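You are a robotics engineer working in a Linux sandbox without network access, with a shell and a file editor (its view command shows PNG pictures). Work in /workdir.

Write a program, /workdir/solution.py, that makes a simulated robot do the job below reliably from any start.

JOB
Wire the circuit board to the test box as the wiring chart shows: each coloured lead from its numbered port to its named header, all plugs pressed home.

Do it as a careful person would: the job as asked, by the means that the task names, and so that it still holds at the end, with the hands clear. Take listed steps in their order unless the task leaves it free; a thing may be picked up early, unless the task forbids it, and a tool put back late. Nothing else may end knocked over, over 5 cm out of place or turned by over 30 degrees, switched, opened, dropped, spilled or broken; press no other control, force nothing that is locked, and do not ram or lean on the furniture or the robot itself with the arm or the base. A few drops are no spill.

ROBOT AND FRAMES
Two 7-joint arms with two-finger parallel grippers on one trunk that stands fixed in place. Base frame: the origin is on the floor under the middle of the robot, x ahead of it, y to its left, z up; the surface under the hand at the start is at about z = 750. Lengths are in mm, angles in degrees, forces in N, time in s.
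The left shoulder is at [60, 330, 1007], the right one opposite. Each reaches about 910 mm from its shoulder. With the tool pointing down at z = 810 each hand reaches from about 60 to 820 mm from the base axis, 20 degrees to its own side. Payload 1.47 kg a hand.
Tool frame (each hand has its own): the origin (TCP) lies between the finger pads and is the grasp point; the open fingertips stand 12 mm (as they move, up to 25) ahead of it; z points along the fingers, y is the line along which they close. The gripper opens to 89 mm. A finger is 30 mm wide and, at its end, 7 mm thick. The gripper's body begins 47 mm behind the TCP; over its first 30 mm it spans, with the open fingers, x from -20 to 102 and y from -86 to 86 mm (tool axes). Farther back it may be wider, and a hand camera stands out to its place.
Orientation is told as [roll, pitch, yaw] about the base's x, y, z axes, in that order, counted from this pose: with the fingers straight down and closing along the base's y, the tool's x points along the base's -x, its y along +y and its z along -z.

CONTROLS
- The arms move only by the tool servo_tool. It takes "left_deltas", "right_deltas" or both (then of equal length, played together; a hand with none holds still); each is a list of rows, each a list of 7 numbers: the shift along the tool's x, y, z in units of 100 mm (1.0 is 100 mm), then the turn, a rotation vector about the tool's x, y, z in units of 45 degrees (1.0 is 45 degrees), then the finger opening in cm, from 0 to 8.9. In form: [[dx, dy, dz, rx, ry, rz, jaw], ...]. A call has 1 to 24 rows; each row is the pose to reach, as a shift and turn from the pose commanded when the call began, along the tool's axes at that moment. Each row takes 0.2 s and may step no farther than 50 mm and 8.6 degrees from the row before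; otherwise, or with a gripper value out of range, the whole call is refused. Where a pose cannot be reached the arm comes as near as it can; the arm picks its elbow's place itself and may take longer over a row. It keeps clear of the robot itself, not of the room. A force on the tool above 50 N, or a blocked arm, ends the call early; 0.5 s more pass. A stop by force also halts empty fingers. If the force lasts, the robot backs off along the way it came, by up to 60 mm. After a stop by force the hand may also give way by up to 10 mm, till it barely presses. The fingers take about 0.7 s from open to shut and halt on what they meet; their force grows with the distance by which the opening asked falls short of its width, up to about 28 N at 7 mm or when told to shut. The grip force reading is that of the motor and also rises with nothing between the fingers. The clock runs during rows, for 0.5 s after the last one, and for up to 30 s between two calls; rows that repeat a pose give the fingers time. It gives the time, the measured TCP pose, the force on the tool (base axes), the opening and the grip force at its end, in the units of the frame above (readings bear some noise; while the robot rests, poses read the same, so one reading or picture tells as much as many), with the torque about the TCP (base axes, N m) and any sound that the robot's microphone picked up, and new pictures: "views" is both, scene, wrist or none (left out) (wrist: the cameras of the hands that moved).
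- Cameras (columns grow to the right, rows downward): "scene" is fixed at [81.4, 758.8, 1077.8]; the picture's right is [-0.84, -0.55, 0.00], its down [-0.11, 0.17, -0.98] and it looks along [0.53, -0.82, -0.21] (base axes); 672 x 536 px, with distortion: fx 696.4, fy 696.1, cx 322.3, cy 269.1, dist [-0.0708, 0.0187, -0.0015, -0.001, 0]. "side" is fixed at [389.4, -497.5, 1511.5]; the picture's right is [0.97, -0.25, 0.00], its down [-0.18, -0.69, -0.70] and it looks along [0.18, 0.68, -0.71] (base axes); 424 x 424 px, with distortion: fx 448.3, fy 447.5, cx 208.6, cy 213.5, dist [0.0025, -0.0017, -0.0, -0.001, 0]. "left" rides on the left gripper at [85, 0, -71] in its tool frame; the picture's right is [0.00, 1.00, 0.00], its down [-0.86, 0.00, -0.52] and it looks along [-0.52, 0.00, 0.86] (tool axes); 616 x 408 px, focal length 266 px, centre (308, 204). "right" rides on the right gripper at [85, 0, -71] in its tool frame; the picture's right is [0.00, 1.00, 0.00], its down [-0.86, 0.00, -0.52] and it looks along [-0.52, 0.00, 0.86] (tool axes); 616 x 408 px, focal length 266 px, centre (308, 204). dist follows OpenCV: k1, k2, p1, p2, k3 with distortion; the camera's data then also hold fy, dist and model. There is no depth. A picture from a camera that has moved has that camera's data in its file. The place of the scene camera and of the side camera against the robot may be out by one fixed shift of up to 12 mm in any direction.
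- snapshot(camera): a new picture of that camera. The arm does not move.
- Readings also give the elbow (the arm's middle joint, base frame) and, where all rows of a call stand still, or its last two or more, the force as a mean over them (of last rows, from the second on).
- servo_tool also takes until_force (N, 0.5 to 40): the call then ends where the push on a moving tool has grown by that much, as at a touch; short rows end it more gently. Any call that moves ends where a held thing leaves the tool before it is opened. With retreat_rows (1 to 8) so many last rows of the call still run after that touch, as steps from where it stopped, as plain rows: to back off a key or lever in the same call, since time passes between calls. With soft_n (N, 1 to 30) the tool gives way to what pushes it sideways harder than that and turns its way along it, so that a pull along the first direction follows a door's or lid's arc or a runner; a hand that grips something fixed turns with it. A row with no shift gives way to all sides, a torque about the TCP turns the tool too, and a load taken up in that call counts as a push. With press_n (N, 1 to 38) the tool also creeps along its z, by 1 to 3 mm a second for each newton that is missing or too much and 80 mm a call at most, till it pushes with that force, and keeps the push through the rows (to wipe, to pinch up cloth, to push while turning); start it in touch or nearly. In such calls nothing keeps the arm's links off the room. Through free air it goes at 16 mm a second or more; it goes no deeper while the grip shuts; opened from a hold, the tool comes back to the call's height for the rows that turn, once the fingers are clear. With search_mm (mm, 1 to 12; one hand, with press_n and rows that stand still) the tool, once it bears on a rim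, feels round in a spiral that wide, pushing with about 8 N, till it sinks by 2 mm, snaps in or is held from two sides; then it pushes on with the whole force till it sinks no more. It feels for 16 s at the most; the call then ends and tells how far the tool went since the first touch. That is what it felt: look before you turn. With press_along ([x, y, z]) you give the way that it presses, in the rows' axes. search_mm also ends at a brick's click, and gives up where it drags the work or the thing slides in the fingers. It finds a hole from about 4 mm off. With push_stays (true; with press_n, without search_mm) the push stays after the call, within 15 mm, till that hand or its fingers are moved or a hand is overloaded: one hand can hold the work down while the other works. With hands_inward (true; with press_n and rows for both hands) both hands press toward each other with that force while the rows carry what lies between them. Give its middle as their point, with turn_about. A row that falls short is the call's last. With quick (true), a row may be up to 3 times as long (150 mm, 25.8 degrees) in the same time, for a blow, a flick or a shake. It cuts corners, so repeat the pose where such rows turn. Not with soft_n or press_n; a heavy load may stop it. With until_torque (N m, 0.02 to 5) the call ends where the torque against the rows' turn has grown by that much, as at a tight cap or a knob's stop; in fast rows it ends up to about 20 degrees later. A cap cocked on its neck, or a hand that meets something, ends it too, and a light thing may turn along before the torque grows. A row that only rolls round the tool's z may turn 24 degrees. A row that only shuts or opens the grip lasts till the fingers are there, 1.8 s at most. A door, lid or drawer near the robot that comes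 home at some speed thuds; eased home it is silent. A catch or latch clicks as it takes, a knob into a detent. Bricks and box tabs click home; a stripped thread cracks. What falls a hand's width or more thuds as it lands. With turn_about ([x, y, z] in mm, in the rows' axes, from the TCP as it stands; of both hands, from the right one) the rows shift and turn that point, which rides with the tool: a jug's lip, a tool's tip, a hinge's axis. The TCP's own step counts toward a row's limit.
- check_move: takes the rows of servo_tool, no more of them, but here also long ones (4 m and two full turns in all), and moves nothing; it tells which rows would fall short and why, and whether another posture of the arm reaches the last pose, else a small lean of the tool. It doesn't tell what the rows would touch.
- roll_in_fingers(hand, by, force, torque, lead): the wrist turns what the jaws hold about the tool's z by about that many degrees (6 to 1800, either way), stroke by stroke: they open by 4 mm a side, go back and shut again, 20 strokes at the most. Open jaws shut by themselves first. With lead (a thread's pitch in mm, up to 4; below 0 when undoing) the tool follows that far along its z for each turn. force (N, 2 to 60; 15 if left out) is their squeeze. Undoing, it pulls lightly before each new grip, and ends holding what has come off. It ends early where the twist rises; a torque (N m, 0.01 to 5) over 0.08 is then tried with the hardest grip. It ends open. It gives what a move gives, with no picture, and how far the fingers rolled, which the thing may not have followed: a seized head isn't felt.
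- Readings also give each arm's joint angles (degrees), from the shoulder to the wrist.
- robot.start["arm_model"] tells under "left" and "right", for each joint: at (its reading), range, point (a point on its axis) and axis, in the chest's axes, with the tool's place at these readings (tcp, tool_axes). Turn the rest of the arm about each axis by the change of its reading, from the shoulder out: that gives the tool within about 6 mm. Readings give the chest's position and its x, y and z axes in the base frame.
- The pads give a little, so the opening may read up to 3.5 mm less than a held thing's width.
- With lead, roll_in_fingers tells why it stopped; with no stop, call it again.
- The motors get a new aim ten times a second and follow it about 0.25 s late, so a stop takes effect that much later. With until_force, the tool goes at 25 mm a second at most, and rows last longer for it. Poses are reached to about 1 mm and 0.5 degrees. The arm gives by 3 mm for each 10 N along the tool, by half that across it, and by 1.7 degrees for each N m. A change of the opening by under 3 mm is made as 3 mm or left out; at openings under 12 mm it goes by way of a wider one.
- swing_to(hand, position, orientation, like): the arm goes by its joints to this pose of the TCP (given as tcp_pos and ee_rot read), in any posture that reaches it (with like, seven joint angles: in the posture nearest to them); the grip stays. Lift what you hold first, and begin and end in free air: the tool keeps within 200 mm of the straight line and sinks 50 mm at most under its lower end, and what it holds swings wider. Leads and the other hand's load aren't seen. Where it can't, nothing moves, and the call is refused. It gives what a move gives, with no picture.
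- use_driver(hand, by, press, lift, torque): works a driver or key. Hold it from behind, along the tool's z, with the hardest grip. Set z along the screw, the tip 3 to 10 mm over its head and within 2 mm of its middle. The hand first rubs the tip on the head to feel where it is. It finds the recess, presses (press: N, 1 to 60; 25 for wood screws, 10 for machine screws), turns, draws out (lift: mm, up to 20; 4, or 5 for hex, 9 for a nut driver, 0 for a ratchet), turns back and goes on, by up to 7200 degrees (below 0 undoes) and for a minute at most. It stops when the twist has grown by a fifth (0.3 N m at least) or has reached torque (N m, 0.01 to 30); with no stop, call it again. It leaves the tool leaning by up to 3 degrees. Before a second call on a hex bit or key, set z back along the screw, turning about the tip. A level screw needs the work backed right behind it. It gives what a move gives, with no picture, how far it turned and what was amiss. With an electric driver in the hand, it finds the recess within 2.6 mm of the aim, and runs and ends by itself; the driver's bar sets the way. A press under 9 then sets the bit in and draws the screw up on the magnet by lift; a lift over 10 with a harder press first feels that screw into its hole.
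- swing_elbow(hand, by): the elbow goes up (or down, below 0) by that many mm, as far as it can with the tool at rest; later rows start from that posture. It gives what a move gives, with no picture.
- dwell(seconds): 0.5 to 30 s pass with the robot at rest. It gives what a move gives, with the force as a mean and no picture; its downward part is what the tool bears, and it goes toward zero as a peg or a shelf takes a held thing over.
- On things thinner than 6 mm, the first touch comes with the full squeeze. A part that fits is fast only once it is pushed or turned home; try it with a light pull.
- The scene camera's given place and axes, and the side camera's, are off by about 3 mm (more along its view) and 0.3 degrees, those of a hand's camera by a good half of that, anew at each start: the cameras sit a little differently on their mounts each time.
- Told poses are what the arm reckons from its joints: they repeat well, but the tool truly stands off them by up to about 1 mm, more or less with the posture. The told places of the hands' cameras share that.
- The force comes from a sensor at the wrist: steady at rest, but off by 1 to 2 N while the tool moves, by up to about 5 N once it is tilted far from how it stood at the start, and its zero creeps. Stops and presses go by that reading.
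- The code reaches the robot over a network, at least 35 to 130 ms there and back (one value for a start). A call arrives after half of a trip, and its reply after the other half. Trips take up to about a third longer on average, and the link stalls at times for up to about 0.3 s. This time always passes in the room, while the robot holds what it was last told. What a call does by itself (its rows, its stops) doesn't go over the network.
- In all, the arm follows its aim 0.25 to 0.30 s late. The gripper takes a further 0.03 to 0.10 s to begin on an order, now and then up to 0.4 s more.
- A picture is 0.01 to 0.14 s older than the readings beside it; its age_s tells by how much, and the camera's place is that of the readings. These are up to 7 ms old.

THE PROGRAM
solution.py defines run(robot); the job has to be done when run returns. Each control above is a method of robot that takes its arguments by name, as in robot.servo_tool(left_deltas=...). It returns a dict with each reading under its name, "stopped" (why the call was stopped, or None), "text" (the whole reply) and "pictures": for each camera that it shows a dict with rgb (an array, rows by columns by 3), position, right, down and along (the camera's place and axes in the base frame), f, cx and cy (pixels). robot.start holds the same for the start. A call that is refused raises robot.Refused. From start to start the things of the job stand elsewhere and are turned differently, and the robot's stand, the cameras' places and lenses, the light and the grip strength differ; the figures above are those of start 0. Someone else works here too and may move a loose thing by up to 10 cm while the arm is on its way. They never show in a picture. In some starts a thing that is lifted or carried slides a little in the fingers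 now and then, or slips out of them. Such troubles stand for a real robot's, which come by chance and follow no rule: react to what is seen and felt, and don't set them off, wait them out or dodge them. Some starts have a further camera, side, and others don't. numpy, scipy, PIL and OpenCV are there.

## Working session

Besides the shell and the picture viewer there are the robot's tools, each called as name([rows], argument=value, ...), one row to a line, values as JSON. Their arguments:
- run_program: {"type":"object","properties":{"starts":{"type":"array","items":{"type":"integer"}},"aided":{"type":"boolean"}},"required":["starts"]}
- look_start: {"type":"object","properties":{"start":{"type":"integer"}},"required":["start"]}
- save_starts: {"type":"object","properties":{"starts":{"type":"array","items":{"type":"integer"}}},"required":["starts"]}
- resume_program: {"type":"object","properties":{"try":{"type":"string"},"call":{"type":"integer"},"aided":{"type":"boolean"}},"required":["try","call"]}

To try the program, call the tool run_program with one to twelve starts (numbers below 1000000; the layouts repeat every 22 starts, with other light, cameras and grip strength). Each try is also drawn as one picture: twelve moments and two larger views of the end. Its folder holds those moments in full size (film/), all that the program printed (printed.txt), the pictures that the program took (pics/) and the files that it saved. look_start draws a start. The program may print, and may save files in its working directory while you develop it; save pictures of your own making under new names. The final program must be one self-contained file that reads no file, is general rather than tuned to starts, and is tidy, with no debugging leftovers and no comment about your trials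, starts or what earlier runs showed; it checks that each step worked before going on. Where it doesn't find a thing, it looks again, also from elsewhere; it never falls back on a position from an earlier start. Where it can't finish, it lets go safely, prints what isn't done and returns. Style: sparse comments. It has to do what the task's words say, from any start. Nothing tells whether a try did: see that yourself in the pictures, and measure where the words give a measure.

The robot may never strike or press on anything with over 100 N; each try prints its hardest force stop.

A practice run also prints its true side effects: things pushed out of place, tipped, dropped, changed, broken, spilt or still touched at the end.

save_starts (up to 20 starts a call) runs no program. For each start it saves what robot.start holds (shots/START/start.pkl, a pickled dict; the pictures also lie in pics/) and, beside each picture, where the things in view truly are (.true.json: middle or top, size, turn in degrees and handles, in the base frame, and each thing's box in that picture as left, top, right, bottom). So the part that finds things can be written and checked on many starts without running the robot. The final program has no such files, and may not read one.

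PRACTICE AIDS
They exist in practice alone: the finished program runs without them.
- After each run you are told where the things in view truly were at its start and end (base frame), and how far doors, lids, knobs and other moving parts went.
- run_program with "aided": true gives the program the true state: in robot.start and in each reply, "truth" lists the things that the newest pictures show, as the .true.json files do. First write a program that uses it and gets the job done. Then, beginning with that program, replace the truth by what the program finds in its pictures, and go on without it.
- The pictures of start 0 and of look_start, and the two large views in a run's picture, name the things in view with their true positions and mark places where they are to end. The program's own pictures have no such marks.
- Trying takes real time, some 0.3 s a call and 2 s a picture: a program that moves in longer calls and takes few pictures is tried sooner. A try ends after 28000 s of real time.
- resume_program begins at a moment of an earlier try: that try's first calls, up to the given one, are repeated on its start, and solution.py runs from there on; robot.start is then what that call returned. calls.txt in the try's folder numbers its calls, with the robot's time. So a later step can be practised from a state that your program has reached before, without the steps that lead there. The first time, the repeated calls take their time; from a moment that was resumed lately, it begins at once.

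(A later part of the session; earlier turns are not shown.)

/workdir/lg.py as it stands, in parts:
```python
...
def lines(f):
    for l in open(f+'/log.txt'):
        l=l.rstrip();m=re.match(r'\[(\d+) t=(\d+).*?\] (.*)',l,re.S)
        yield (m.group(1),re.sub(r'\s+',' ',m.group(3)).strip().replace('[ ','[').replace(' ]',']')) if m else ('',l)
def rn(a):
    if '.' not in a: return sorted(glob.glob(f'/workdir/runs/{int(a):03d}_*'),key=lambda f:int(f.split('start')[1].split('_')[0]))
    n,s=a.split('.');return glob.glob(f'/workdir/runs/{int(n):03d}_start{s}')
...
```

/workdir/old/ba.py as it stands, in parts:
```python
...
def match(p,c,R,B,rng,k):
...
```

```bash
cd /workdir && cat src/d_colour.py; cat t44.py; cat lib.py; cat spy.py; cat xr.py x7.py x8.py
```

```text
GROUNDS = ('none', 'table', 'chart', *dict.fromkeys(PART_KINDS))
NOTHING, UNSURE, HIDDEN = 6, 7, 8


def pixel_rays(view):
    rows, cols = view.rgb.shape[:2]
    u, v = np.meshgrid((np.arange(cols) - view.centre[0]) / view.f, (np.arange(rows) - view.centre[1]) / view.f)
    return np.stack([u, v, np.ones_like(u)], -1).astype(np.float32) @ view.axes.T.astype(np.float32)


def draw_box(view, rays, depth, box, pose=(np.zeros(3), np.eye(3))):
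    """Put a box into a depth picture; gives the part of the picture that it may touch and where it shows there."""
    uv = view.project(carried(corners(box), pose))
    (u0, v0), (u1, v1) = np.clip([uv.min(0), uv.max(0) + 2], 0, depth.shape[::-1]).astype(int)
    window = np.s_[v0:v1, u0:u1]
    eye = (view.pos - pose[0]) @ pose[1]
    slabs = np.float32(box - eye)[:, None, None] / (rays[window] @ np.float32(pose[1]) + 1e-9)
    near, far = slabs.min(0).max(-1), slabs.max(0).min(-1)
    hit = (near < far) & (near > 0) & (near < depth[window])
    depth[window][hit] = near[hit]
    return window, hit


def render_fixture(view):
    """Per pixel: the depth of the bare fixture, and which of GROUNDS is there."""
    rays = pixel_rays(view) + np.float32(1e-9)
    depth = np.where(rays[..., 2] < 0, -view.pos[2] / rays[..., 2], 1e4).astype(np.float32)
    x, y = (view.pos[k] + rays[..., k] * depth for k in (0, 1))
    ground = ((x > TABLE_EDGE + 2) & (x < 300) & (y > -380) & (y < 420)).astype(np.uint8)
    depth[ground == 0] = 1e4
    face = np.array([1, 0, -CHART_LEAN])
    reach = (CHART_FOOT - view.pos @ face) / (rays @ face)
    y, z = (view.pos[k] + rays[..., k] * reach for k in (1, 2))
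    hit = (reach > 0) & (z > 0) & (np.abs(y) < 250)
    ground[hit], depth[hit] = GROUNDS.index('chart'), reach[hit]
    for kind, box in zip(PART_KINDS, PART_BOXES):
        window, hit = draw_box(view, rays, depth, box)
        ground[window][hit] = GROUNDS.index(kind)
    return depth, ground


def balance(view):
    """Brightness relative to the bench, and chroma (red against green, yellow against blue) relative to its grey."""
    rgb = view.rgb.astype(np.float32) + 4
    bench = rgb[np.isin(view.ground, (GROUNDS.index('table'), GROUNDS.index('plate'))) & ~view.hidden][::7]
    bench = bench if len(bench) > 200 else rgb[~view.hidden][::7]
    tint = bench / bench.mean(1, keepdims=True)
    grey = np.median(tint, 0)
    for limit in (0.06, 0.03):
        off = norm(tint - grey)
        grey = np.median(tint[off <= max(limit, np.percentile(off, 20))], 0)
    rgb /= grey * np.median(bench.mean(1))
    light = rgb @ np.float32([0.3, 0.59, 0.11])
    soft = cv2.GaussianBlur(rgb, (0, 0), 0.6)
    chroma = soft @ np.float32([[0.87, 0.5], [-0.87, 0.5], [0, -1]])
    return light, chroma / (cv2.GaussianBlur(light, (0, 0), 1.2)[..., None] + 0.25)


HUES = np.radians([-110, 32, 164, 58, 77, 56])
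VIVID = np.array([0.6, 0.76, 0.42, 0.045, 0.6, 0.64])


def grow(mask, pixels):
    disc = cv2.getStructuringElement(cv2.MORPH_ELLIPSE, (2 * pixels + 1,) * 2)
    return cv2.dilate(mask.astype(np.uint8), disc) > 0


def classify(view):
    """Give each pixel a lead's colour, NOTHING, UNSURE or HIDDEN, and the share of it that this colour covers."""
    if view.labels is not None:
        return
    view.depth, view.ground = render_fixture(view)
    view.hidden = view.robot_mask() > 0
    view.light, chroma = balance(view)
    on = {kind: view.ground == k for k, kind in enumerate(GROUNDS)}
    strength = norm(chroma)
    hue = np.arctan2(chroma[..., 1], chroma[..., 0])
    off = np.abs(wrap(hue[..., None] - HUES.astype(np.float32)))
    off[..., WHITE] = np.inf
    nearest = off.argmin(-1)
    cover = strength / VIVID[nearest]
    dark_blue = (nearest == 0) & (on['board'] | on['none'] | on['chart'])
    cover[dark_blue] = cover[dark_blue] * 1.15 - 0.15
    coloured = (cover > 0.27) & (view.light > 0.2)
    count, patches = cv2.connectedComponents(grow(coloured, 1).astype(np.uint8))
    on_bench = np.bincount(patches[~grow(on['none'], 5)], minlength=count)[patches] > 0
    labels = np.where(coloured, np.where(on_bench & (off.min(-1) < 0.4), nearest, UNSURE), NOTHING).astype(np.uint8)

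    warmth = chroma @ np.float32([math.cos(HUES[WHITE]), math.sin(HUES[WHITE])])
    plain = (on['table'] | on['plate']) & (strength < 0.02) & ~view.hidden
    blur = [cv2.GaussianBlur(cv2.resize(x.astype(np.float32), None, fx=0.25, fy=0.25, interpolation=cv2.INTER_AREA),
                             (0, 0), 2) for x in (view.light * plain, plain)]
    around = cv2.resize((blur[0] + 0.01) / (blur[1] + 0.01), view.light.shape[::-1])
    brighter = view.light / around - 1
    white = np.where(on['table'] | on['plate'],
                     np.minimum(warmth / VIVID[WHITE] + np.clip(brighter, 0, 0.4) * 1.6, (brighter + 0.4) * 4),
                     np.minimum(warmth / VIVID[WHITE] + 0.15, (view.light - 0.55) * 2.5))
    burnt = view.rgb.max(2) > 247
    white[burnt] = np.maximum(white[burnt], np.where(on['board'][burnt], 0.5, 0.9))
    halo = grow(coloured, 2) | grow(strength > 0.3, 3)
    pale = grow(on['box'] | on['header'] | on['chart'] | on['can'] | on['label'], 2) | on['none']
    pale &= ~cv2.erode((on['port'] | on['holder']).astype(np.uint8), np.ones((3, 3))).astype(bool)
    is_white = ~coloured & (white > 0.42)
    labels[is_white] = np.where((pale | halo)[is_white], UNSURE, WHITE)
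    cover = np.where(coloured, cover, white)
    labels[view.hidden] = HIDDEN
    labels[[0, -1]] = labels[:, [0, -1]] = HIDDEN
    view.labels, view.cover = labels, np.clip(cover, 0, 1).astype(np.float16)
    view.pale = (pale & (view.light > 0.6)) | (halo & ~coloured & (view.light > 0.8))
    view.bare = ~coloured


def hangs_on(views):
    """Whether one colour shows close up beside the fingers in all these views of one hand."""
    found = []
    for view in views:
        classify(view)
        p, R, opening = view.grippers[view.hand]
        pads = np.zeros(view.labels.shape, np.uint8)
        for box in gripper_boxes(opening)[:2]:
            cv2.fillConvexPoly(pads, cv2.convexHull(view.project(carried(corners(box), (p, R))).astype(np.int32)), 1)
        beside = grow(pads, 16)
        found.append([(beside & ~grow(view.labels != colour, 2)).sum() for colour in range(6)])
    return len(views) >= 3 and np.min(found, 0).max() > 42


def evidence(view, colour):
    """Per pixel +1 where this colour shows, -1 where it doesn't, 0 where it may be hidden."""
    own = view.labels == colour
    value = np.where(own, np.clip(view.cover * 3.0 - 1.5, -1, 1), -0.15).astype(np.float32)
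    if colour == WHITE:
        value[view.labels == NOTHING] = -1
        value[view.pale & ~own] = 0
    else:
        value[view.bare] = -1
        value[view.labels == WHITE] = -0.5
    value[view.labels == HIDDEN] = 0
    return value


def lying_layers(view, colour):
    """Evidence, brightness, depth, bareness, the picture, and where edges may be taken."""
    if colour not in view.evidence:
        view.evidence[colour] = evidence(view, colour).astype(np.float16)
    clear = np.isin(view.labels, (colour, NOTHING, UNSURE, WHITE))
    return view.evidence[colour], view.light, view.depth, view.bare & ~view.hidden, view.rgb, clear


def held_layers(holder, view, colour):
    """The same for a plug in the shade of the fingers, which hide it only where they stand before it."""
    p, R, opening = view.grippers[holder]
    rays, depth = pixel_rays(view), view.depth.copy()
    for box in gripper_boxes(opening)[:8]:
        draw_box(view, rays, depth, box + [[-0.5, -0.1, -0.5], [0.5, 0.1, 0.5]], (p, R))
    fingers = depth < view.depth
    hidden = view.hidden & ~grow(fingers, 6)
    light, chroma = balance(view)
    vivid = norm(chroma) * (light + 0.25) / (light + 0.08)
    hue = np.arctan2(chroma[..., 1], chroma[..., 0])
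    matches = np.abs(wrap(hue - HUES[colour])) < (0.25 if COLOURS[colour] in ('red', 'orange') else 0.4)
    bare = vivid < 0.36
    if colour == WHITE:
        value = np.clip((light - 0.36) * 6, -1, np.where(grow(~fingers, 2), 0.1, 1)) - ramp((vivid - 0.14) * 12) * 2
        value = np.where(bare, np.maximum(value, -1), -0.15)
    else:
        value = np.where(matches, np.clip(vivid / VIVID[colour] * 2.5 - 1.3, -1, 1), np.where(bare, -1, -0.15))
    rims = grow(fingers, 1) & grow(~fingers, 1)
    clear = (bare | matches) & ~rims & ~hidden
    return value * ~hidden, light, depth + 3 * ~fingers - 2.5, bare & ~hidden, view.rgb, clear
from lib import *
import re
from lg import lines
rows=[]
for run in rn('17')+rn('19'):
    L=list(lines(run));C={c[0]:c for c in calls(run)};S=[k for k in kept(run,'scene')]
    N={k[1]:k[2] for k in kept(run,'near')}
    step=None
    for n,l in L:
        if l.startswith('STEP'): step=(int(n),l)
        m=re.match(r'shut ([\d.]+) \[([\d.]+)\]',l)
        if m:
            n=int(n);d=[k for k in S if k[1]<=n][-1][2];pl=N[max(k for k in N if k<=n)]['plug']
            plug=Plug(pl['colour'],pl['pos'],pl['axes'])
            c=Calibration();c.state=d['state'];h='left' if 'left_deltas' in C[n][2] else 'right'
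            pose=c.to_fixture(*told_pose(C[n-1][3],h));w=float(m[2]);opening=C[n-1][3][h+'_gripper_width']
            out=[]
            for own in (1,0):
                cords=np.concatenate([x for k,x in enumerate(d['cords']) if (k==plug.colour)==own]+[np.zeros((0,3))])
                local=carried(cords,inverse(pose));x,y,z=np.abs(local[:,0]),np.abs(local[:,1]),local[:,2]
                swept=ramp((PAD+2.8-x)/2)*ramp((TIP+2.6-z)/2.5)*(z>-45)
                beside=ramp((y-w/2+1.5)/1.5)*ramp((opening/2+.5-y)/1.5)
                touching=ramp((12-plug.distance(cords))/5)
                out.append((swept*beside*touching).sum())
            rows.append((run[-11:],n,float(m[1])-w,*out,step[1][:100]))
pickle.dump(rows,open('/tmp/pinch.pkl','wb'))
R=np.array([r[2:5] for r in rows]);e=[-30,-1,.15,.35,.7,1.2,3,30]
print(e)
for k,name in ((1,'own'),(2,'foreign')):
    for lo,hi in ((0,.1),(.1,1),(1,2),(2,4),(4,99)):
        s=(R[:,k]>=lo)&(R[:,k]<hi);print(name,lo,hi,s.sum(),np.histogram(R[s,0],e)[0])
for r in rows:
    if r[0].endswith('69') and r[1]<110 or r[2]>.7: print(r[0],r[1],np.round(r[2:5],1),r[5])
import glob,pickle,json,os,sys,time
for _f in sorted(glob.glob('/workdir/src/*.py')): exec(compile(open(_f).read(),_f,'exec'))
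from mont import mont
np.set_printoptions(precision=2,suppress=True,linewidth=200)
_idx={}
def pic_index(run):
    if run not in _idx:
        L=[]
        for f in glob.glob(f'{run}/pics/*_left.json')+glob.glob(f'{run}/pics/*_right.json'):
            L.append((int(os.path.basename(f).split('_')[0]),np.array(json.load(open(f))['position'],float),f[:-5]+'.png'))
        _idx[run]=sorted(L,key=lambda x:x[0])
    return _idx[run]
def pic_file(run,tag,pos):
    n=int(tag.split('_')[0]);c=[x for x in pic_index(run) if norm(x[1]-pos)<0.051]
    if len(c)>1:
        same=[k for k,_,_,r in calls(run) for p in r['pictures'].values() if norm(np.array(p['position'])-pos)<0.051]
        if n in same and len(same)==len(c): return c[same.index(n)][2]
    return c[-1][2]
def stream(f):
    out=[]
    with open(f,'rb') as o:
        while True:
            try: out.append(pickle.load(o))
            except EOFError: return out
_calls={}
def calls(run):
    if run not in _calls: _calls[run]=stream(run+'/calls.pkl')
    return _calls[run]
def mkview(run,d):
    v=View.__new__(View);v.__dict__.update(d);v.labels=None;v.evidence={};v.path=pic_file(run,d['file'],d['told_pos']);v.rgb=cv2.imread(v.path)[:,:,::-1].copy();return v
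def kept(run,tag=None): return [k for k in stream(run+'/keep.pkl') if tag is None or k[0]==tag]
def survey_run(i): return sorted(glob.glob(f'/workdir/runs/00[789]_start{i}'))[0]
def first_survey(i):
    run=survey_run(i);d=kept(run,'survey')[0][2];c=Calibration();c.state=d['state']
    return [mkview(run,v) for v in d['views']],c
def truth(i,c):
    T={}
    for s in (i,i+22):
      for f in glob.glob(f'/workdir/shots/{s}/pics/*.true.json'):
        j=json.load(open(f)); j=j if isinstance(j,list) else j.get('things',j)
        for t in j:
            if 'plug' in t['name']: T[t['name'],tuple(t['centre'])]=t
    return [(COLOURS.index(t['name'].split()[0]),c.to_fixture(np.array(t['centre'],float))[0],t) for t in T.values()]
def crop(v,p,half=32,s=4,gamma=1.0):
    u=v.project(np.array(p,float));k=s*v.depth_of(np.array(p,float))/v.f;n=int(2*half*s)
    M=np.array([[k,0,n/2-k*u[0]],[0,k,n/2-k*u[1]]])
    im=cv2.warpAffine(v.rgb[...,::-1].copy(),M,(n,n),flags=cv2.INTER_CUBIC)
    if gamma!=1: im=(255*(im/255)**gamma).astype(np.uint8)
    return im,lambda X:(v.project(X)*k+M[:,2])
def draw_plug(im,f,P,col=(255,0,255),eye=None):
    for b in plug_boxes(P.colour):
        C=corners(b)@P.axes.T+P.pos;u=(f(C)*4).round().astype(int)
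        for i in range(8):
            for k in(1,2,4):
                if i&k: continue
                if eye is not None:
                    e=(eye-P.pos)@P.axes;vis=[(e[a]>b[1,a]) if CORNERS[i][a] else (e[a]<b[0,a]) for a in range(3) if 4>>a!=k]
                    if not any(vis): continue
                cv2.line(im,tuple(u[i]),tuple(u[i|k]),col,1,cv2.LINE_AA,2)
    return im
def show_plug(V,P,half=26,s=3.5,n=8,ev=False,gamma=1.0):
    out=[]
    for v in V[:n]:
        im,f=crop(v,P.pos,half,s,gamma)
        if ev:
            w=View.__new__(View);w.__dict__.update(v.__dict__);w.rgb=np.repeat((evidence(v,P.colour)*127+128).astype(np.uint8)[...,None],3,2);im=crop(w,P.pos,half,s)[0]
        out.append(draw_plug(im,f,P,eye=v.pos))
    return out+[out[0]*0]*(n-len(out))
def log(*a):
    if VERB[0]: print(*a)
def keep(*a): pass
VERB=[0]
PAL=np.array([[255,80,0],[0,0,255],[0,200,0],[255,255,255],[0,255,255],[0,140,255],[40,40,40],[130,60,130],[0,0,0]],np.uint8)
def top_map(plugs,cords,s=1.3):
    f=lambda X:np.stack([(340-X[...,1])*s,(260-X[...,0])*s],-1)
    im=np.full((int(440*s),int(680*s),3),70,np.uint8)
    for b in PART_BOXES: cv2.rectangle(im,tuple(f(b[0]).astype(int)),tuple(f(b[1]).astype(int)),(130,130,130),1)
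    P=np.concatenate([np.c_[c,np.full(len(c),k)] for k,c in enumerate(cords)])
    for p in P[np.argsort(P[:,2])]: cv2.circle(im,tuple(f(p[:3]).round().astype(int)),1+int(p[2]/45),PAL[int(p[3])].tolist(),-1)
    for p in plugs: draw_plug(im,f,p,PAL[p.colour].tolist())
    return im
def scene_of(plugs,cords):
    S=Scene.__new__(Scene);S.cords=cords;S.plugs=[Plug(**p) for p in plugs]
    for p in S.plugs: p.socket=next((s for s in SOCKETS if s.name==p.socket),None)
    return S
def first_scene(i): return scene_of(*pickle.load(open(f'/workdir/v/scene{i}.pkl','rb')))
class FakeRobot:
    def __init__(self,start): self.start=start
def fake_rig(run,state,reading=None):
    rig=Rig(FakeRobot(calls(run)[0][3]));rig.calibration.state=state.copy()
    if reading: rig.reading=reading
    return rig
def first_planner(i):
    run=survey_run(i);d=kept(run,'survey')[0][2]
    return Planner(fake_rig(run,d['state']),first_scene(i),Setbacks())
def tell(k):
    g=k.grip;return f"{k.cost:.1f} {k.hand[0]} {k.way} w{g.width[0]:.0f} o{k.opening:.0f} a{g.area[0]:.0f} r{g.rear[0]:.0f} f{g.front[0]:.0f} ang{g.angle()[0]:.0f} tilt{between(k.pose[1][:,2],-UP):.0f}"
def R_(run): return glob.glob(f'/workdir/runs/{run}')[0] if not os.path.isdir(run) else run
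def rn(a):
    n,s=a.split('.');return f'/workdir/runs/{int(n):03d}_start{s}'
def item(run,tag,n): return [k[2] for k in kept(run,tag) if k[1]<=n][-1]
def true_plug(run,n,colour,near,state):
    c=Calibration();c.state=state
    T=[t for k,_,_,r in calls(run) if k==n for t in r.get('truth',[]) if t['name']==COLOURS[colour]+' plug']
    T=[(c.to_fixture(np.array(t['centre'],float))[0],t) for t in T]
    return min(T,key=lambda t:norm(t[0]-near)) if T else None

exec(open('/workdir/spy.py').read().split('def describe')[1].split('def keep')[0].join(['def describe','']))
import pickle, time, traceback
np.set_printoptions(precision=1, suppress=True, linewidth=220)
_run = run
SPY = {'n': 0, 't': 0}
def log(*a):
    a = ['STOP ' + x.split(': ', 1)[-1][:32] if isinstance(x, str) and x.startswith('stopped') else x for x in a]
    a = [round(float(x), 2) if isinstance(x, (float, np.floating)) else x for x in a]
    print(f"[{SPY['n']} t={SPY['t']:.0f} r={time.time() - SPY['t0']:.0f} c={time.process_time():.0f}]", *a, file=SPY['log'], flush=True)
def describe(k):
    if k is None: return None
    if isinstance(k, Firming): return f'{k.cost:.1f} {k.hand[0]} FIRM {k.plug.socket.name.replace(" ","")} tilt{between(k.pose[1][:,2],-UP):.0f}'
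    if isinstance(k, Tug): return f"{k.cost:.1f} {k.hand[0]} TUG {COLOURS[k.plug.colour]} {k.plug.pos} fit{k.plug.fit:.1f} at {shifted(k.pose, UP * TIP)[0]} tilt{between(k.pose[1][:,2],-UP):.0f}"
    g=k.grip;return f"{k.cost:.1f} {k.hand[0]} {COLOURS[k.plug.colour]} {k.plug.pos} {k.way} w{g.width[0]:.0f} o{k.opening:.0f} a{g.area[0]:.0f} r{g.rear[0]:.0f} f{g.front[0]:.0f} ang{g.angle()[0]:.0f} tilt{between(k.pose[1][:,2],-UP):.0f} roll{k.roll:.0f}"
def keep(tag, obj):
    def strip(o):
        if isinstance(o, View):
            return {k: v for k, v in o.__dict__.items() if k in ('hand', 'f', 'centre', 'pos', 'axes', 'grippers', 'limbs', 'file', 'told_pos', 'told_axes', 'reading')}
        if isinstance(o, Socket): return o.name
        if isinstance(o, (list, tuple)): return [strip(x) for x in o]
        if isinstance(o, dict): return {strip(k): strip(v) for k, v in o.items()}
        if hasattr(o, '__dataclass_fields__'): return {k: strip(v) for k, v in o.__dict__.items()}
        return o
    with open('keep.pkl', 'ab') as f: pickle.dump((tag, SPY['n'], strip(obj)), f)
_vinit = View.__init__
def _vi(self, picture, hand, reading):
    _vinit(self, picture, hand, reading); self.file = picture.get('file', '000_' + hand)
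View.__init__ = _vi
class Spy:
    def __init__(self, robot):
        self._r = robot; self.start = robot.start; self.Refused = robot.Refused
    def __getattr__(self, name):
        f = getattr(self._r, name)
        def call(**kw):
            SPY['n'] += 1
            r = f(**kw)
            SPY['t'] = r.get('t', SPY['t'])
            for l in r.get('text', '').splitlines():
                if l.startswith('heard') and l != 'heard: snap': log('   ', l.upper())
            for c, p in (r.get('pictures') or {}).items(): p['file'] = f"{SPY['n']:03d}_{c}"
            with open('calls.pkl', 'ab') as o:
                pickle.dump((SPY['n'], name, kw, {**r, 'pictures': {c: {k: v for k, v in p.items() if k != 'rgb'} for c, p in (r.get('pictures') or {}).items()}}), o)
            return r
        return call
def why():
    import sys
    e = sys.exc_info()[1]
    return e if isinstance(e, Setback) else traceback.format_exc()
def run(robot):
    SPY['log'] = open('log.txt', 'w'); SPY['t0'] = time.time()
    with open('calls.pkl', 'wb') as o: pickle.dump((0, 'start', {}, {**robot.start, 'pictures': {c: {k: v for k, v in p.items() if k != 'rgb'} for c, p in robot.start['pictures'].items()}}), o)
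    try:
        _run(Spy(robot))
    except Exception:
        log(traceback.format_exc()); print(traceback.format_exc()[-300:])
    import resource
    log('end', resource.getrusage(resource.RUSAGE_SELF).ru_maxrss // 1024, 'MB')
def resumed(robot, run_dir, call):
    import pickle
    def stream(f):
        with open(f, 'rb') as o:
            while True:
                try: yield pickle.load(o)
                except EOFError: return
    first = next(stream(run_dir + '/calls.pkl'))[3]
    robot.start = {**first, **robot.start}
    d = [k[2] for k in stream(run_dir + '/keep.pkl') if k[0] == 'scene' and k[1] <= call][-1]
    job = Job(robot); job.rig.calibration.state = d['state'].copy()
    job.seated = [s for s in SOCKETS for p in d['plugs'] if p['socket'] == s.name]; job.pressed = set(job.seated)
    return job
def truths(job):
    T = job.robot.snapshot(camera='left').get('truth', [])
    for s in job.seated:
        P = [job.rig.calibration.to_fixture(np.array(t['centre'], float))[0] - seated_plug(s).pos for t in T if t['name'] == COLOURS[s.colour] + ' plug']
        if P: log('   TRUE', s.name, min(P, key=norm), job.proud.get(s))
def run(robot):
    job = resumed(robot, '/workdir/runs/019_start69', CALL)
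    rig = job.rig
    for jaw in STAGES:
        s = rig.move(HAND, jaw=jaw, hold=1)
        log(jaw, s, rig.opening(HAND), rig.reading[HAND + '_gripper_force'], rig.force(HAND), rig.reading['t'])
    s = rig.move(HAND, jaw=0, hold=2, look=True)
    log(0, s, rig.opening(HAND), rig.reading[HAND + '_gripper_force'], rig.force(HAND))
CALL,HAND,STAGES=86,'right',(17,14)
```

```bash
cd /workdir && export OMP_NUM_THREADS=1 OPENBLAS_NUM_THREADS=1 && cat lg.py && sed -i "s/from lg import lines/from lg import lines, rn/" t44.py && time python t44.py
```

```text
import sys,re,glob,os
def lines(f):
    for l in open(f+'/log.txt'):
        l=l.rstrip();m=re.match(r'\[(\d+) t=(\d+).*?\] (.*)',l,re.S)
        yield (m.group(1),re.sub(r'\s+',' ',m.group(3)).strip().replace('[ ','[').replace(' ]',']')) if m else ('',l)
def rn(a):
    if '.' not in a: return sorted(glob.glob(f'/workdir/runs/{int(a):03d}_*'),key=lambda f:int(f.split('start')[1].split('_')[0]))
    n,s=a.split('.');return glob.glob(f'/workdir/runs/{int(n):03d}_start{s}')
QUIET=('go None','seated?','carry None','down None','let go None','shares','in None')
if __name__=='__main__':
  A=[a for a in sys.argv[1:] if a[0]!='-'];O=dict((a[1:2],a[2:]) for a in sys.argv[1:] if a[0]=='-')
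  lo,hi=map(int,O['r'].split(':')) if 'r' in O else (0,1e9)
  for f in [f for a in A for f in rn(a)]:
    print('==',os.path.basename(f));np_=0
    for n,b in lines(f):
        if n and not lo<=int(n)<=hi: continue
        if 'g' in O:
            if re.search(O['g'],b): print(n,b[:int(O.get('w',150))])
            continue
        if b.startswith('probe'):
            np_+=1
            if np_>int(O.get('p',2)) and 'SNAP' not in b: continue
        else: np_=0
        if 'a' not in O and b.startswith(QUIET): continue
        print(n,b[:int(O.get('w',150))])
[-30, -1, 0.15, 0.35, 0.7, 1.2, 3, 30]
own 0 0.1 381 [ 14 239  51  52   9   6  10]
own 0.1 1 23 [ 2 15  2  3  0  0  1]
own 1 2 5 [1 1 2 0 1 0 0]
own 2 4 5 [1 2 0 0 1 1 0]
own 4 99 1 [0 0 0 0 1 0 0]
foreign 0 0.1 410 [ 17 254  55  55  12   7  10]
foreign 0.1 1 4 [0 3 0 0 0 0 1]
foreign 1 2 1 [1 0 0 0 0 0 0]
foreign 2 4 0 [0 0 0 0 0 0 0]
foreign 4 99 0 [0 0 0 0 0 0 0]
017_start57 408 [0.8 0.  0. ] STEP 16 10.6 r blue [-1.2 108.5 17.5] pass w12 o33 a53 r13 f-24 ang80 tilt9 roll50 [5. 6.1 7.2 7.9 8
017_start57 595 [4.1 0.  0. ] STEP 21 10.0 l white [197.5 -20.9 48.4] direct w16 o28 a108 r-31 f5 ang30 tilt21 roll33 [4.9 5.7 7. 
017_start57 899 [0.8 1.  0. ] STEP 30 8.6 l yellow [-23.1 271.7 18.] pass w24 o37 a79 r13 f-35 ang120 tilt17 roll0 [8.6 8.6 8.8 9.
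017_start58 155 [0.9 0.  0. ] STEP 5 5.8 r blue [-26.5 -230.2 8.5] pass w12 o25 a80 r12 f-20 ang90 tilt7 roll0 [4.5 5.8 6. 6.5 6.7
017_start58 952 [0.9 0.  0. ] STEP 23 7.6 l blue [3.7 193.5 13.7] direct w12 o25 a118 r-39 f6 ang30 tilt30 roll0 [7.6 7.7 12.8 13.
017_start59 409 [0.8 0.1 0. ] STEP 10 8.2 r orange [39.9 -72.8 35.9] pass twice w16 o24 a84 r-22 f14 ang90 tilt6 roll0 [7.2 8.2 9.
017_start59 673 [3.5 0.  0. ] STEP 23 7.1 r green [-99.1 -255.1 9.5] pass w16 o33 a96 r14 f-22 ang90 tilt1 roll33 [7.1 8. 9.9 10.1
017_start60 381 [7.6 0.  0.2] STEP 9 10.5 r orange [39.5 -96.6 22.8] direct w12 o33 a221 r-22 f-5 ang40 tilt17 roll49 [6.6 6.8 7.3
017_start60 621 [8. 0. 0.] STEP 20 13.9 r orange [20. 107.8 21.4] direct w12 o33 a227 r-8 f-9 ang60 tilt4 roll-50 [6.2 6.4 6.4 
017_start64 697 [1.1 3.5 0. ] STEP 22 9.8 l white [-85.9 235.9 19.7] direct w16 o29 a114 r-52 f8 ang20 tilt25 roll0 [9.8 10.1 12. 
017_start65 253 [1.2 0.  0. ] STEP 9 10.4 l yellow [89. 250.5 5.9] pass twice w24 o37 a90 r-20 f12 ang90 tilt0 roll0 [4.5 6.2 6.8 
017_start66 571 [0.8 0.  0. ] STEP 13 8.3 r orange [82.9 -196. 10.] pass w16 o29 a60 r12 f-20 ang90 tilt26 roll0 [7.7 8.3 9.3 9.4 
017_start66 621 [7.2 0.  0. ] STEP 15 8.8 r green [-61.1 -225.6 9.8] pass w12 o32 a110 r14 f-22 ang90 tilt1 roll-39 [8.8 9.2 9.6 9
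017_start67 362 [1.9 0.  0. ] STEP 10 5.5 r red [127.4 -245.3 9.2] pass w24 o39 a96 r14 f-22 ang90 tilt1 roll17 [5.5 6.6 8.3 8.8 8
019_start68 173 [1.8 0.  0. ] STEP 6 8.4 r yellow [-106.1 55. 11.2] pass w24 o35 a53 r12 f-22 ang80 tilt1 roll18 [7.8 8.3 8.4 8.4 
019_start68 1053 [1.1 0.  0. ] STEP 40 11.2 l white [103.6 195. 10.3] pass w16 o33 a53 r12 f-22 ang80 tilt5 roll-37 [11.2 12.5 14.7
019_start69 10 [0. 0. 0.] STEP 0 1.7 r orange [-50.3 -70.1 34.4] direct w12 o25 a248 r-44 f7 ang0 tilt1 roll0 [1.7 4.7 5.2 6.4
019_start69 37 [0.5 0.  0. ] STEP 1 3.7 r green [-65.5 70.6 35.2] direct w12 o20 a133 r-47 f7 ang10 tilt10 roll0 [3.7 6. 7. 7.7 7
019_start69 62 [1.7 3.7 0. ] STEP 2 7.5 r red [-109.4 156.4 10.5] pass w24 o32 a72 r14 f-22 ang90 tilt18 roll0 [5.6 6.2 7.2 7.5 7
019_start69 87 [-10.1   1.9   0. ] STEP 3 7.7 r red [-57.4 -250.3 15.6] pass w12 o20 a69 r13 f-33 ang120 tilt3 roll0 [7.7 7.8 7.9 8.2 8
019_start69 97 [0.  0.9 0. ] STEP 4 6.2 r red [-42.2 -260.6 13.5] pass w12 o20 a93 r16 f-30 ang100 tilt1 roll0 [4.3 6.2 6.3 7. 8.
019_start70 164 [3.2 0.  0. ] STEP 5 6.6 r blue [-19.2 -107. 17.1] pass w16 o32 a105 r12 f-20 ang90 tilt6 roll-19 [6.6 8.3 8.8 9.1
019_start70 200 [4.5 0.  0. ] STEP 6 8.0 l white [98.2 56.2 37.7] direct w12 o25 a99 r-50 f11 ang40 tilt24 roll0 [8. 8.6 8.7 9. 9.
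019_start70 455 [4.1 0.  0. ] STEP 18 11.8 l white [-27.8 27.1 34.5] pass w16 o33 a75 r12 f-27 ang110 tilt4 roll40 [5.7 5.9 6.8 9.
019_start72 197 [3.7 0.  0. ] STEP 7 7.0 l white [-49.6 269.2 9.3] pass w16 o33 a96 r14 f-22 ang90 tilt2 roll28 [6.2 6.4 7. 8.4 8.
019_start72 340 [2.9 0.  0. ] STEP 11 7.4 r yellow [72.9 -89.4 29.2] pass w24 o40 a87 r12 f-23 ang80 tilt13 roll-21 [6.2 7.4 8.3 8
019_start73 875 [3.9 0.6 0. ] STEP 31 9.4 l green [-7.1 -212.2 6.] pass twice w16 o24 a90 r-20 f12 ang90 tilt1 roll0 [9.4 9.9 10.6
019_start75 446 [2. 0. 0.] STEP 16 7.4 r red [138.5 -248.3 18.3] pass w24 o39 a92 r13 f-25 ang100 tilt4 roll42 [7.4 7.4 10.8 11
019_start76 238 [2.4 0.  0. ] STEP 7 6.3 l yellow [61.8 210.9 9.8] pass w24 o35 a96 r14 f-22 ang90 tilt1 roll-18 [5.9 6.3 6.3 6.9 
019_start76 266 [2.8 0.  0. ] STEP 8 8.3 l yellow [-66.9 -128.3 21.1] direct w24 o40 a173 r-35 f-0 ang30 tilt50 roll-32 [4.2 7.2 8
019_start76 518 [0.8 0.  0. ] STEP 14 6.6 l yellow [-20.2 -104.8 27.1] direct w24 o37 a123 r-51 f6 ang20 tilt16 roll0 [6.5 6.6 7.2
019_start76 615 [3.6 0.  0. ] STEP 16 7.4 r orange [109.3 -220.6 9.4] pass w16 o33 a96 r14 f-22 ang90 tilt4 roll25 [7.4 7.5 8.9 10
019_start79 287 [0.8 4.2 0. ] STEP 9 7.8 l white [-35.2 193.5 12.9] direct w12 o25 a159 r-21 f-1 ang40 tilt23 roll0 [5.5 7. 7.8 7.
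019_start79 375 [0.8 0.  0. ] STEP 12 5.5 r yellow [-26.6 124.3 29.1] direct w12 o25 a197 r-25 f-3 ang30 tilt8 roll0 [5.5 8.2 9.2 
real	0m6.406s
user	0m5.468s
sys	0m0.341s
```

```bash
cd /workdir && export OMP_NUM_THREADS=1 OPENBLAS_NUM_THREADS=1 && ls runs | awk -F_ '{print $1}' | uniq -c | tr '\n' ' '; echo; cat t42.py t36.py; python t42.py 15 16 17 19 2>&1 | grep -v blocked | cut -c1-220 | head -30; python lg.py 19.69 -r84:125 -a -p9 -w200
```

```text
      1 003       4 004       1 005       1 006       2 007      10 008      10 009       6 010      12 011       1 012       1 013       2 014      12 015       1 016      12 017       1 018      12 019       1 020 
from lib import *
for b in sys.argv[1:]:
  for run in sorted(glob.glob(f'runs/{int(b):03d}_*')):
    for n,name,kw,r in stream(run+'/calls.pkl'):
        s=r.get('stopped') or ''
        F=[norm(np.array(r[h+'_ft_force'])) for h in HANDS if h+'_ft_force' in r]
        if (s and 'as was asked' not in s and 'held thing left' not in s) or (F and max(F)>32): print(run[5:],n,name,s[:190],np.round(F))
import sys,pickle,glob
import numpy as np
np.set_printoptions(precision=0,suppress=True,linewidth=220)
def calls(run):
    a,b=run.split('.')
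    f=open(f'runs/{int(a):03d}_start{b}/calls.pkl','rb');out={}
    while True:
        try: c=pickle.load(f)
        except EOFError: return out
        out[c[0]]=c
if __name__=='__main__':
    run,lo,hi=sys.argv[1].split(':')
    C=calls(run)
    for n in range(int(lo),int(hi)+1):
        _,name,kw,r=C[n]
        if 'left_tcp_pos' not in r: continue
        print(n,name,[k[0]+str(len(v)) for k,v in kw.items() if k.endswith('deltas')],'t',r['t'],r['stopped'])
        for h in ('left','right'):
            print('   ',h[0],np.array(r[h+'_tcp_pos']),np.array(r[h+'_ee_rot']),'el',np.array(r[h+'_elbow']),'q',np.array(r[h+'_joint angles']),'F',np.array(r[h+'_ft_force']))
        if len(sys.argv)>2: print(r['text'][:600])
015_start44 228 servo_tool  [38. 36.]
015_start46 633 servo_tool stopped in row 1 (right hand): the force on the tool passed its limit at 50 N (the readings are from after the stop); the commanded pose is now the measured one [0. 4.]
015_start47 259 servo_tool stopped in row 2 (left hand): the force on the tool passed its limit at 50 N (the readings are from after the stop); the commanded pose is now the measured one [2. 1.]
015_start47 316 servo_tool stopped in row 2 (left hand): the force on the tool passed its limit at 50 N (the readings are from after the stop); the commanded pose is now the measured one [3. 1.]
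015_start48 764 servo_tool stopped in row 15 (left hand): the force on the tool passed its limit at 56 N (the readings are from after the stop) (hand on the other arm); the commanded pose is now the measured one [10. 12.
015_start48 765 servo_tool stopped in row 3 (left hand): the force on the tool passed its limit at 51 N (the readings are from after the stop) (hand on the other arm); the commanded pose is now the measured one [14. 24.]
015_start48 878 servo_tool stopped in row 1 (left hand): the force on the tool passed its limit at 50 N (the readings are from after the stop); the commanded pose is now the measured one [10.  1.]
015_start49 498 servo_tool stopped in row 15 (right hand): the force on the tool passed its limit at 50 N (the readings are from after the stop); the commanded pose is now the measured one [2. 1.]
015_start49 501 servo_tool stopped in row 4 (right hand): the force on the tool passed its limit at 56 N (the readings are from after the stop) (hand on the other arm); the commanded pose is now the measured one [5. 3.]
015_start51 37 servo_tool stopped in row 3 (left hand): the force on the tool passed its limit at 50 N (the readings are from after the stop); the commanded pose is now the measured one [1. 0.]
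015_start51 41 servo_tool stopped in row 1 (left hand): the force on the tool passed its limit at 50 N (the readings are from after the stop); the commanded pose is now the measured one [11.  0.]
015_start52 162 servo_tool stopped in row 3 (left hand): the force on the tool passed its limit at 50 N (the readings are from after the stop) (hand on the other arm); the commanded pose is now the measured one [2. 1.]
015_start52 478 servo_tool stopped in row 4 (left hand): the force on the tool passed its limit at 50 N (the readings are from after the stop); the commanded pose is now the measured one [2. 1.]
015_start52 685 servo_tool stopped in row 17 (left hand): the force on the tool passed its limit at 53 N (the readings are from after the stop) (hand on the other arm); the commanded pose is now the measured one [2. 2.]
015_start52 688 servo_tool stopped in row 4 (left hand): the force on the tool passed its limit at 57 N (the readings are from after the stop) (hand on the other arm); the commanded pose is now the measured one [ 6. 18.]
015_start54 805 servo_tool  [35. 36.]
015_start54 806 servo_tool stopped in row 3 (left hand): the force on the tool passed its limit at 50 N (the readings are from after the stop) (hand on the other arm); the commanded pose is now the measured one [2. 1.]
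019_start69 87 servo_tool stopped in row 3 (right hand): the force on the tool passed its limit at 105 N (the readings are from after the stop); the commanded pose is now the measured one [1. 1.]
019_start69 117 servo_tool stopped in row 2 (left hand): the force on the tool passed its limit at 95 N (the readings are from after the stop); the commanded pose is now the measured one [2. 3.]
019_start76 730 servo_tool stopped in row 1 (left hand): the force on the tool passed its limit at 50 N (the readings are from after the stop); the commanded pose is now the measured one [3. 3.]
== 019_start69
84 go None r [-1.4 -0.8 -0.2] [8. 4. 8. 131. 2. 44. 133.] l [-0.8 0.3 0.2] [-24. 17. -1. 79. 0. 84. -25.]
84 near 0.74 fit 0.67 0.89 [-0.1 0.2 -0.1] [-0.1 -0.6 -0.4]
86 down None [-0.3 -0. -0.4] [-0.2 -0.1 -0.5]
87 shut 1.9 [12.] [70.6] [-1.1 0.7 -0.5] STOP the force on the tool passed its
87 SETBACK the fingers missed the plug
89 let go None [0.3 -0.3 -0.6] [-69.1 -269.8 190.4] [0.3 -0.2 0.2]
90 go None l [-0.1 -0.2 0.] [-2. 1. 18. 125. 7. 35. 11.] r [0.9 -0.1 -1.4] [14. 11. 16. 113. -6. 36. 35.]
91 go None l [0.6 -0.6 0.5] [4. -28. 29. 167. 14. 3. 24.] r [-0.7 -0.4 0.5] [7. -22. 38. 156. -62. 12. 109.]
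92 go None l [0.3 1. -0.8] [22. -21. -21. 149. 28. 27. -16.] r [0.1 1.2 -0.1] [61. -18. -40. 147. -3. 16. 26.]
93 go None l [-0.8 -0.8 0.2] [20. 33. -16. 73. 17. 72. 2.] r [1.1 -1.3 0.4] [46. 44. -41. 66. 34. 68. 7.]
93 shares [0.7 0.5 0.9 0.7 0.7 0.6 0.7 0.5]
93 seated? USB [-0.2 -1. 1.7] 4.59 0.77
93 seated? PANEL [-0.4 -0. 0.2] 0.92 0.9
93 survey [2, 2, 2, 2, 2, 2] 2 []
93 STEP 4 6.2 r red [-42.2 -260.6 13.5] pass w12 o20 a93 r16 f-30 ang100 tilt1 roll0 [4.3 6.2 6.3 7. 8. 8.2 8.3 8.5]
94 go None r [-0.4 -0.9 0.4] [85. 29. -74. 126. 38. 51. 97.] l [1.5 0.4 1.3] [-3. 19. -27. 79. 8. 84. -31.]
94 near 0.37 fit 0.72 0.9 [-0. 0.1 -0.] [-0.3 0.2 -0.2]
96 down None [1.1 0. 0.9] [0.3 1.5 2.3]
97 shut 12.0 [12.] [118.5] [0.7 1.6 2.6] None
98 carry None [-0.5 -0.2 -1.1] [-1.3 -0.8 -1.3] 12.0 [79. 33. -67. 126. 43. 48. 94.]
98 spread right [-4.9 -220.5 395.] [0.3 0.3 -0.9]
99 carry None [0.7 -0.6 0.5] [-0.2 -0.5 -1.5] 12.0 [110. 21. -111. 99. 40. 74. 124.]
100 carry STOP the force on the tool changed by [-48.3 11.2 1.] [0.2 -0.6 -1.2] 12.0 [68. 22. -74. 83. 42. 76. 123.]
101 carry STOP the force on the tool changed by [-72.1 16.8 1.2] [0.4 -0.5 -1.4] 11.5 [81. 16. -81. 90. 36. 72. 126.]
101 way pass {'direct': inf, 'pass': 3.3, 'pass twice': inf, 'shift': 9.6}
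101 handover 2.78 [100. -100. 150.] [-0. -0.8 -0.6] entry [30. 0. -3.] area [337.1] [10.] [12.]
102 carry None [-0.3 0.1 -0.7] [0.2 -2.1 -2.1] 11.5 [41. 44. -42. 86. 77. 76. 65.]
103 go None l [-0.7 -0.2 0.9] [14. 35. 6. 80. 47. 59. -95.] r [-0.3 -0.2 0.4] [41. 44. -42. 86. 77. 76. 65.]
103 held [0.4 0.7] 0.0 fit 0.78 353.34 [0.1 -0. 1.1] [0.1 -6.8 0.3]
105 in None [0.9 -0.2 -0.6] [336.]
107 took 13.2 [12.] [1. 1.4 -1.] None
109 let go None [0. 0.3 -0.5] [99.5 -202.3 260.3] [0.1 -1.1 -0.2]
110 go None r [0.4 0.6 -1.7] [32. 26. -57. 78. 22. 87. -23.]
110 way direct {'direct': 0.0, 'pass': inf, 'pass twice': 8.7, 'shift': 9.6}
110 seat left POWER tool [[0.0, 1.0, 0.0], [0.0, 0.0, -1.0]]
111 carry STOP the force on the tool changed by [31.3 -27.1 67.] [-0.5 -0.8 -0.7] 13.2 [23. 36. -3. 83. 42. 55. -37.]
112 carry None [1.4 1.2 0.3] [-0.1 -0.9 -0.7] 12.7 [53. 46. -36. 80. 28. 63. 103.]
113 go None r [0.5 -0.1 1.2] [124. -74. -89. 146. 41. -41. -16.] l [-0.8 0. -0.2] [53. 46. -36. 80. 28. 63. 103.]
113 held [0.7 0.5] 0.7 fit 0.84 380.24 [-1.5 0.2 4.3] [-0.4 5.3 -0.]
113 area [233.3] angle [5.3] cost 0.05
118 probe (0, 0) [4.6 0.5] 9.7 18.5@-2/0 12.4@1/1 12.4 [0.3 -0.5 0.3] 2.9
120 carry None [0. 0.6 0.6] [0.1 -0.6 -1.1] 2.9 [51. 43. -33. 83. 31. 61. 99.]
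121 go None r [0.2 0.6 -0.4] [125. -74. -90. 146. 41. -41. -16.] l [-0.1 -0.2 -0.2] [51. 43. -33. 83. 31. 61. 99.]
122 go None r [-17.2 -7.8 33.5] [175. -63. -100. 134. 50. -94. 32.] l [-0.8 0.4 -0.2] [51. 43. -33. 84. 31. 61. 99.]
122 SETBACK the plug has slipped out
124 let go None [0.1 -0.1 0.1] [-199.7 -98. 260.7] [-0.9 -0.6 -0.2]
125 go None r [-31.1 49.8 -8.4] [160. -47. -135. 39. 148. -94. -163.]
125 untwist right [160.3 -47.2 -134.6 39. 148.5 -94.2 -162.6]
```

```bash
cd /workdir && cat > t45.py <<'E'
import re,sys
from lg import lines,rn
import numpy as np
S=[]
for b in sys.argv[1:]:
  for run in rn(b):
    L=list(lines(run))
    for i,(n,l) in enumerate(L):
        m=re.match(r'took ([\d.]+) \[([\d.]+)\]',l)
        if m:
            s=float(m[1])-float(m[2]);S.append(s)
            if s>0.6 or s<-1:
                out=[]
                for k,x in L[i+1:]:
                    if x.startswith('STEP'): break
                    if x.startswith('held'): out.append('held%s'%x.split('] ')[1].split()[0])
                    elif x.startswith('probe'): out.append('SNAP' if 'SNAP' in x else 'p')
                    elif x.startswith('SETBACK'): out.append(x[8:30])
                    elif x.startswith('took'): out.append('took')
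                    elif 'passed its' in x: out.append('!!')
                print(run[-11:],n,'%.1f w%s'%(s,m[2]),' '.join(out)[:150])
print(len(S),np.histogram(S,[-30,-1,.15,.35,.6,.9,1.5,3,30]))
E
python t45.py 15 17 19; python t36.py 19.76:728:731 | cut -c1-200; python lg.py 19.76 -r724:745 -a -w160
```

```text
015_start44 198 1.1 w16. held0.1 SNAP
015_start47 248 0.8 w12. held0.8 p the plug has slipped o
015_start47 305 -12.0 w16. held0.0 took !! the plug has slipped o
015_start51 474 4.8 w12. held4.1 held0.3 took held0.1 SNAP
015_start52 148 1.6 w12. !! held-0.1 p p p p p SNAP
015_start52 235 0.8 w12. held-0.1 p p p p SNAP
017_start57 535 1.3 w12. the hands did not meet
017_start59 680 2.0 w16. held0.5 the plug was not seate
017_start65 270 1.2 w24. held0.0 took held0.0 SNAP
017_start66 508 1.7 w12. held0.0 p held0.0 SNAP
017_start66 627 4.0 w16. held4.0 took held4.0 took held0.0 took held0.0 p held0.4 the plug was not seate
017_start66 637 7.2 w12. held4.0 took held0.0 took held0.0 p held0.4 the plug was not seate
017_start66 647 2.4 w12. held0.0 took held0.0 p held0.4 the plug was not seate
019_start68 1060 3.4 w16. held0.0 SNAP
019_start69 107 1.2 w12. held0.7 p the plug has slipped o
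019_start69 470 0.7 w24. held0.5 SNAP
019_start71 207 1.0 w24. held0.6 p p p p SNAP
019_start75 452 2.5 w24. held2.5 took held0.0 took held0.0 SNAP
019_start76 621 9.6 w16. held3.6 took held3.6 took held3.6 took held3.6 took the plug was not seate
019_start76 629 8.4 w16. held3.6 took held3.6 took held3.6 took the plug was not seate
019_start76 637 7.6 w16. held3.6 took held3.6 took the plug was not seate
019_start76 646 10.0 w16. held3.6 took the plug was not seate
019_start76 655 9.6 w16. the plug was not seate
458 (array([  1, 311,  54,  70,   3,   5,   5,   9]), array([-30.  ,  -1.  ,   0.15,   0.35,   0.6 ,   0.9 ,   1.5 ,   3.  ,
        30.  ]))
728 servo_tool ['l2'] t 2306.5 None
    l [660. -16. 920.] [ -0.  43. 105.] el [ 236.  238. 1229.] q [ 30.  32.  -9.  92.  61.  43. -94.] F [ 0. -1.  0.]
    r [671. -56. 899.] [ -0. -50. 106.] el [ 314. -315. 1162.] q [ 0. 49. 14. 69. 41. 73. 69.] F [ 3. -1. -0.]
729 servo_tool ['l2'] t 2307.5 None
    l [660. -14. 919.] [ -1.  43. 104.] el [ 235.  239. 1230.] q [ 30.  32.  -9.  93.  61.  43. -94.] F [ 1. -1. -0.]
    r [671. -56. 899.] [ -0. -50. 106.] el [ 314. -315. 1162.] q [ 0. 49. 14. 69. 41. 73. 69.] F [ 3. -1. -0.]
730 servo_tool ['l4'] t 2308.7 stopped in row 1 (left hand): the force on the tool passed its limit at 50 N (the readings are from after the stop); the commanded pose is now the measured one
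    l [660. -14. 920.] [ -1.  43. 104.] el [ 234.  239. 1231.] q [ 30.  31.  -9.  93.  61.  42. -94.] F [ 3. -0.  0.]
    r [671. -56. 899.] [ -0. -50. 106.] el [ 314. -315. 1162.] q [ 0. 49. 14. 69. 41. 73. 69.] F [ 2. -2. -0.]
731 servo_tool ['r3'] t 2310.4 None
    l [660. -14. 920.] [ -1.  43. 104.] el [ 235.  239. 1230.] q [ 30.  31.  -9.  93.  61.  43. -94.] F [ 0. -1.  0.]
    r [671. -57. 899.] [ -0. -50. 106.] el [ 314. -315. 1162.] q [ 0. 49. 14. 69. 41. 73. 69.] F [ 4. -1. -0.]
== 019_start76
724 carry None [-1.4 -0.1 -0.2] [-0. -0.2 -0.9] 16.0 [10. 52. 12. 70. -7. 50. -19.]
724 way pass {'direct': inf, 'pass': 3.2, 'pass twice': inf, 'shift': 10.1}
724 handover 4.28 [100. -150. 150.] [0.1 -0.5 -0.9] entry [30. 0. -3.] area [132.] [20.] [16.]
725 carry None [0.5 -0.3 0.7] [3.6 -1. -0.4] 16.0 [0. 49. 14. 69. 41. 73. 69.]
726 go None l [0.9 0.5 0.9] [27. 26. -8. 95. 67. 47. -98.] r [0.2 -0. -0.2] [0. 49. 14. 69. 41. 73. 69.]
726 held [0.6 0.7] 0.0 fit 0.87 431.58 [-0.1 0.1 -1.5] [0.1 3. 0.1]
728 in None [-1.2 -0.6 -0.5] [132.]
730 took 16.4 [16.] [2.6 -0.3 0.5] STOP the force on the tool passed its
732 let go None [-0.1 0.3 0.] [129.3 -256.4 256.9] [0.3 0.4 -0.4]
733 go None r [0.1 -0.8 1.] [-12. 17. 8. 78. -2. 85. -4.]
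733 way direct {'direct': 4.8, 'pass': inf, 'pass twice': 8.0, 'shift': 10.1}
733 seat left port 6 tool [[0.98, 0.0, 0.17], [0.17, 0.0, -0.98]]
734 carry None [-0. 0.1 -0.2] [0.3 -0.9 0.1] 16.4 [43. 60. -35. 52. 28. 66. 16.]
735 go None r [0.6 0.2 -0.2] [-15. 53. 26. 69. 44. 67. -19.] l [0.1 0.2 0.4] [43. 60. -35. 52. 28. 67. 16.]
735 held [0.7 0.6] 0.4 fit 0.8 332.63 [0.1 0.1 6.6] [-0.5 -3.3 0.3]
735 area [50.6] angle [13.3] cost 5.73
739 probe (0, 0) [-0.2 -0.2] 7.1 7.1@5/0 7.1@9/2 7.1 [0.6 -1. 0.1] 16.4
```

```bash
cd /workdir && export OMP_NUM_THREADS=1 OPENBLAS_NUM_THREADS=1 && cat pv.py && python lg.py 17.66 -r500:515 -gheld -w60; python lg.py 19.71 -r200:215 -gheld -w60;  python lg.py 17.65 -r262:280 -gheld -w60; python pv.py 19.69:103l 19.69:103r 19.69:113l 19.69:113r
```

```text
from lib import *
def pic(run,n,h):
    r=[x for x in calls(run) if x[0]==n][0][3];p=r['pictures'][h]
    return cv2.imread(pic_file(run,p['file'],np.array(p['position'])))
if __name__=='__main__':
  out=[];lab=[];sc=1
  for a in sys.argv[1:]:
    if a[0]=='-': sc=float(a[1:]);continue
    r,ns=a.split(':');run=rn(r)
    for n in ns.split(','):
        hs=[h for h in HANDS if n[-1]==h[0]] or HANDS;n=int(n.rstrip('lr'))
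        P=[x for x in calls(run) if x[0]==n][0][3]['pictures']
        for h in hs:
            if h in P: out.append(cv2.resize((255*(pic(run,n,h)/255)**.8).astype(np.uint8),None,fx=sc,fy=sc,interpolation=cv2.INTER_AREA));lab.append(f'{r} {n}{h[0]}')
  mont(out,2 if sc>.8 else 3,'v/a.png',labels=lab)
== 017_start66
505 held [0.8 0.8] 0.0 fit 0.92 493.71 [1. 0.3 -0.1] [-0.2 1. -0
== 019_start71
203 held [0.4 0.7] 0.1 fit 0.8 297.43 [0.9 0. -2.4] [0.3 5. 0.1]
212 held [0.6 0.5] 0.6 fit 0.88 457.72 [-1.2 -0.1 -0.7] [-0.3 -1
== 017_start65
266 held [0.4 0.9] 1.2 fit 0.9 591.42 [-0. -0.7 -0.3] [5. -0.2 7
276 held [0.7 0.4] 0.0 fit 0.91 567.92 [-4.4 -0.1 3.3] [-0.2 3.8
```

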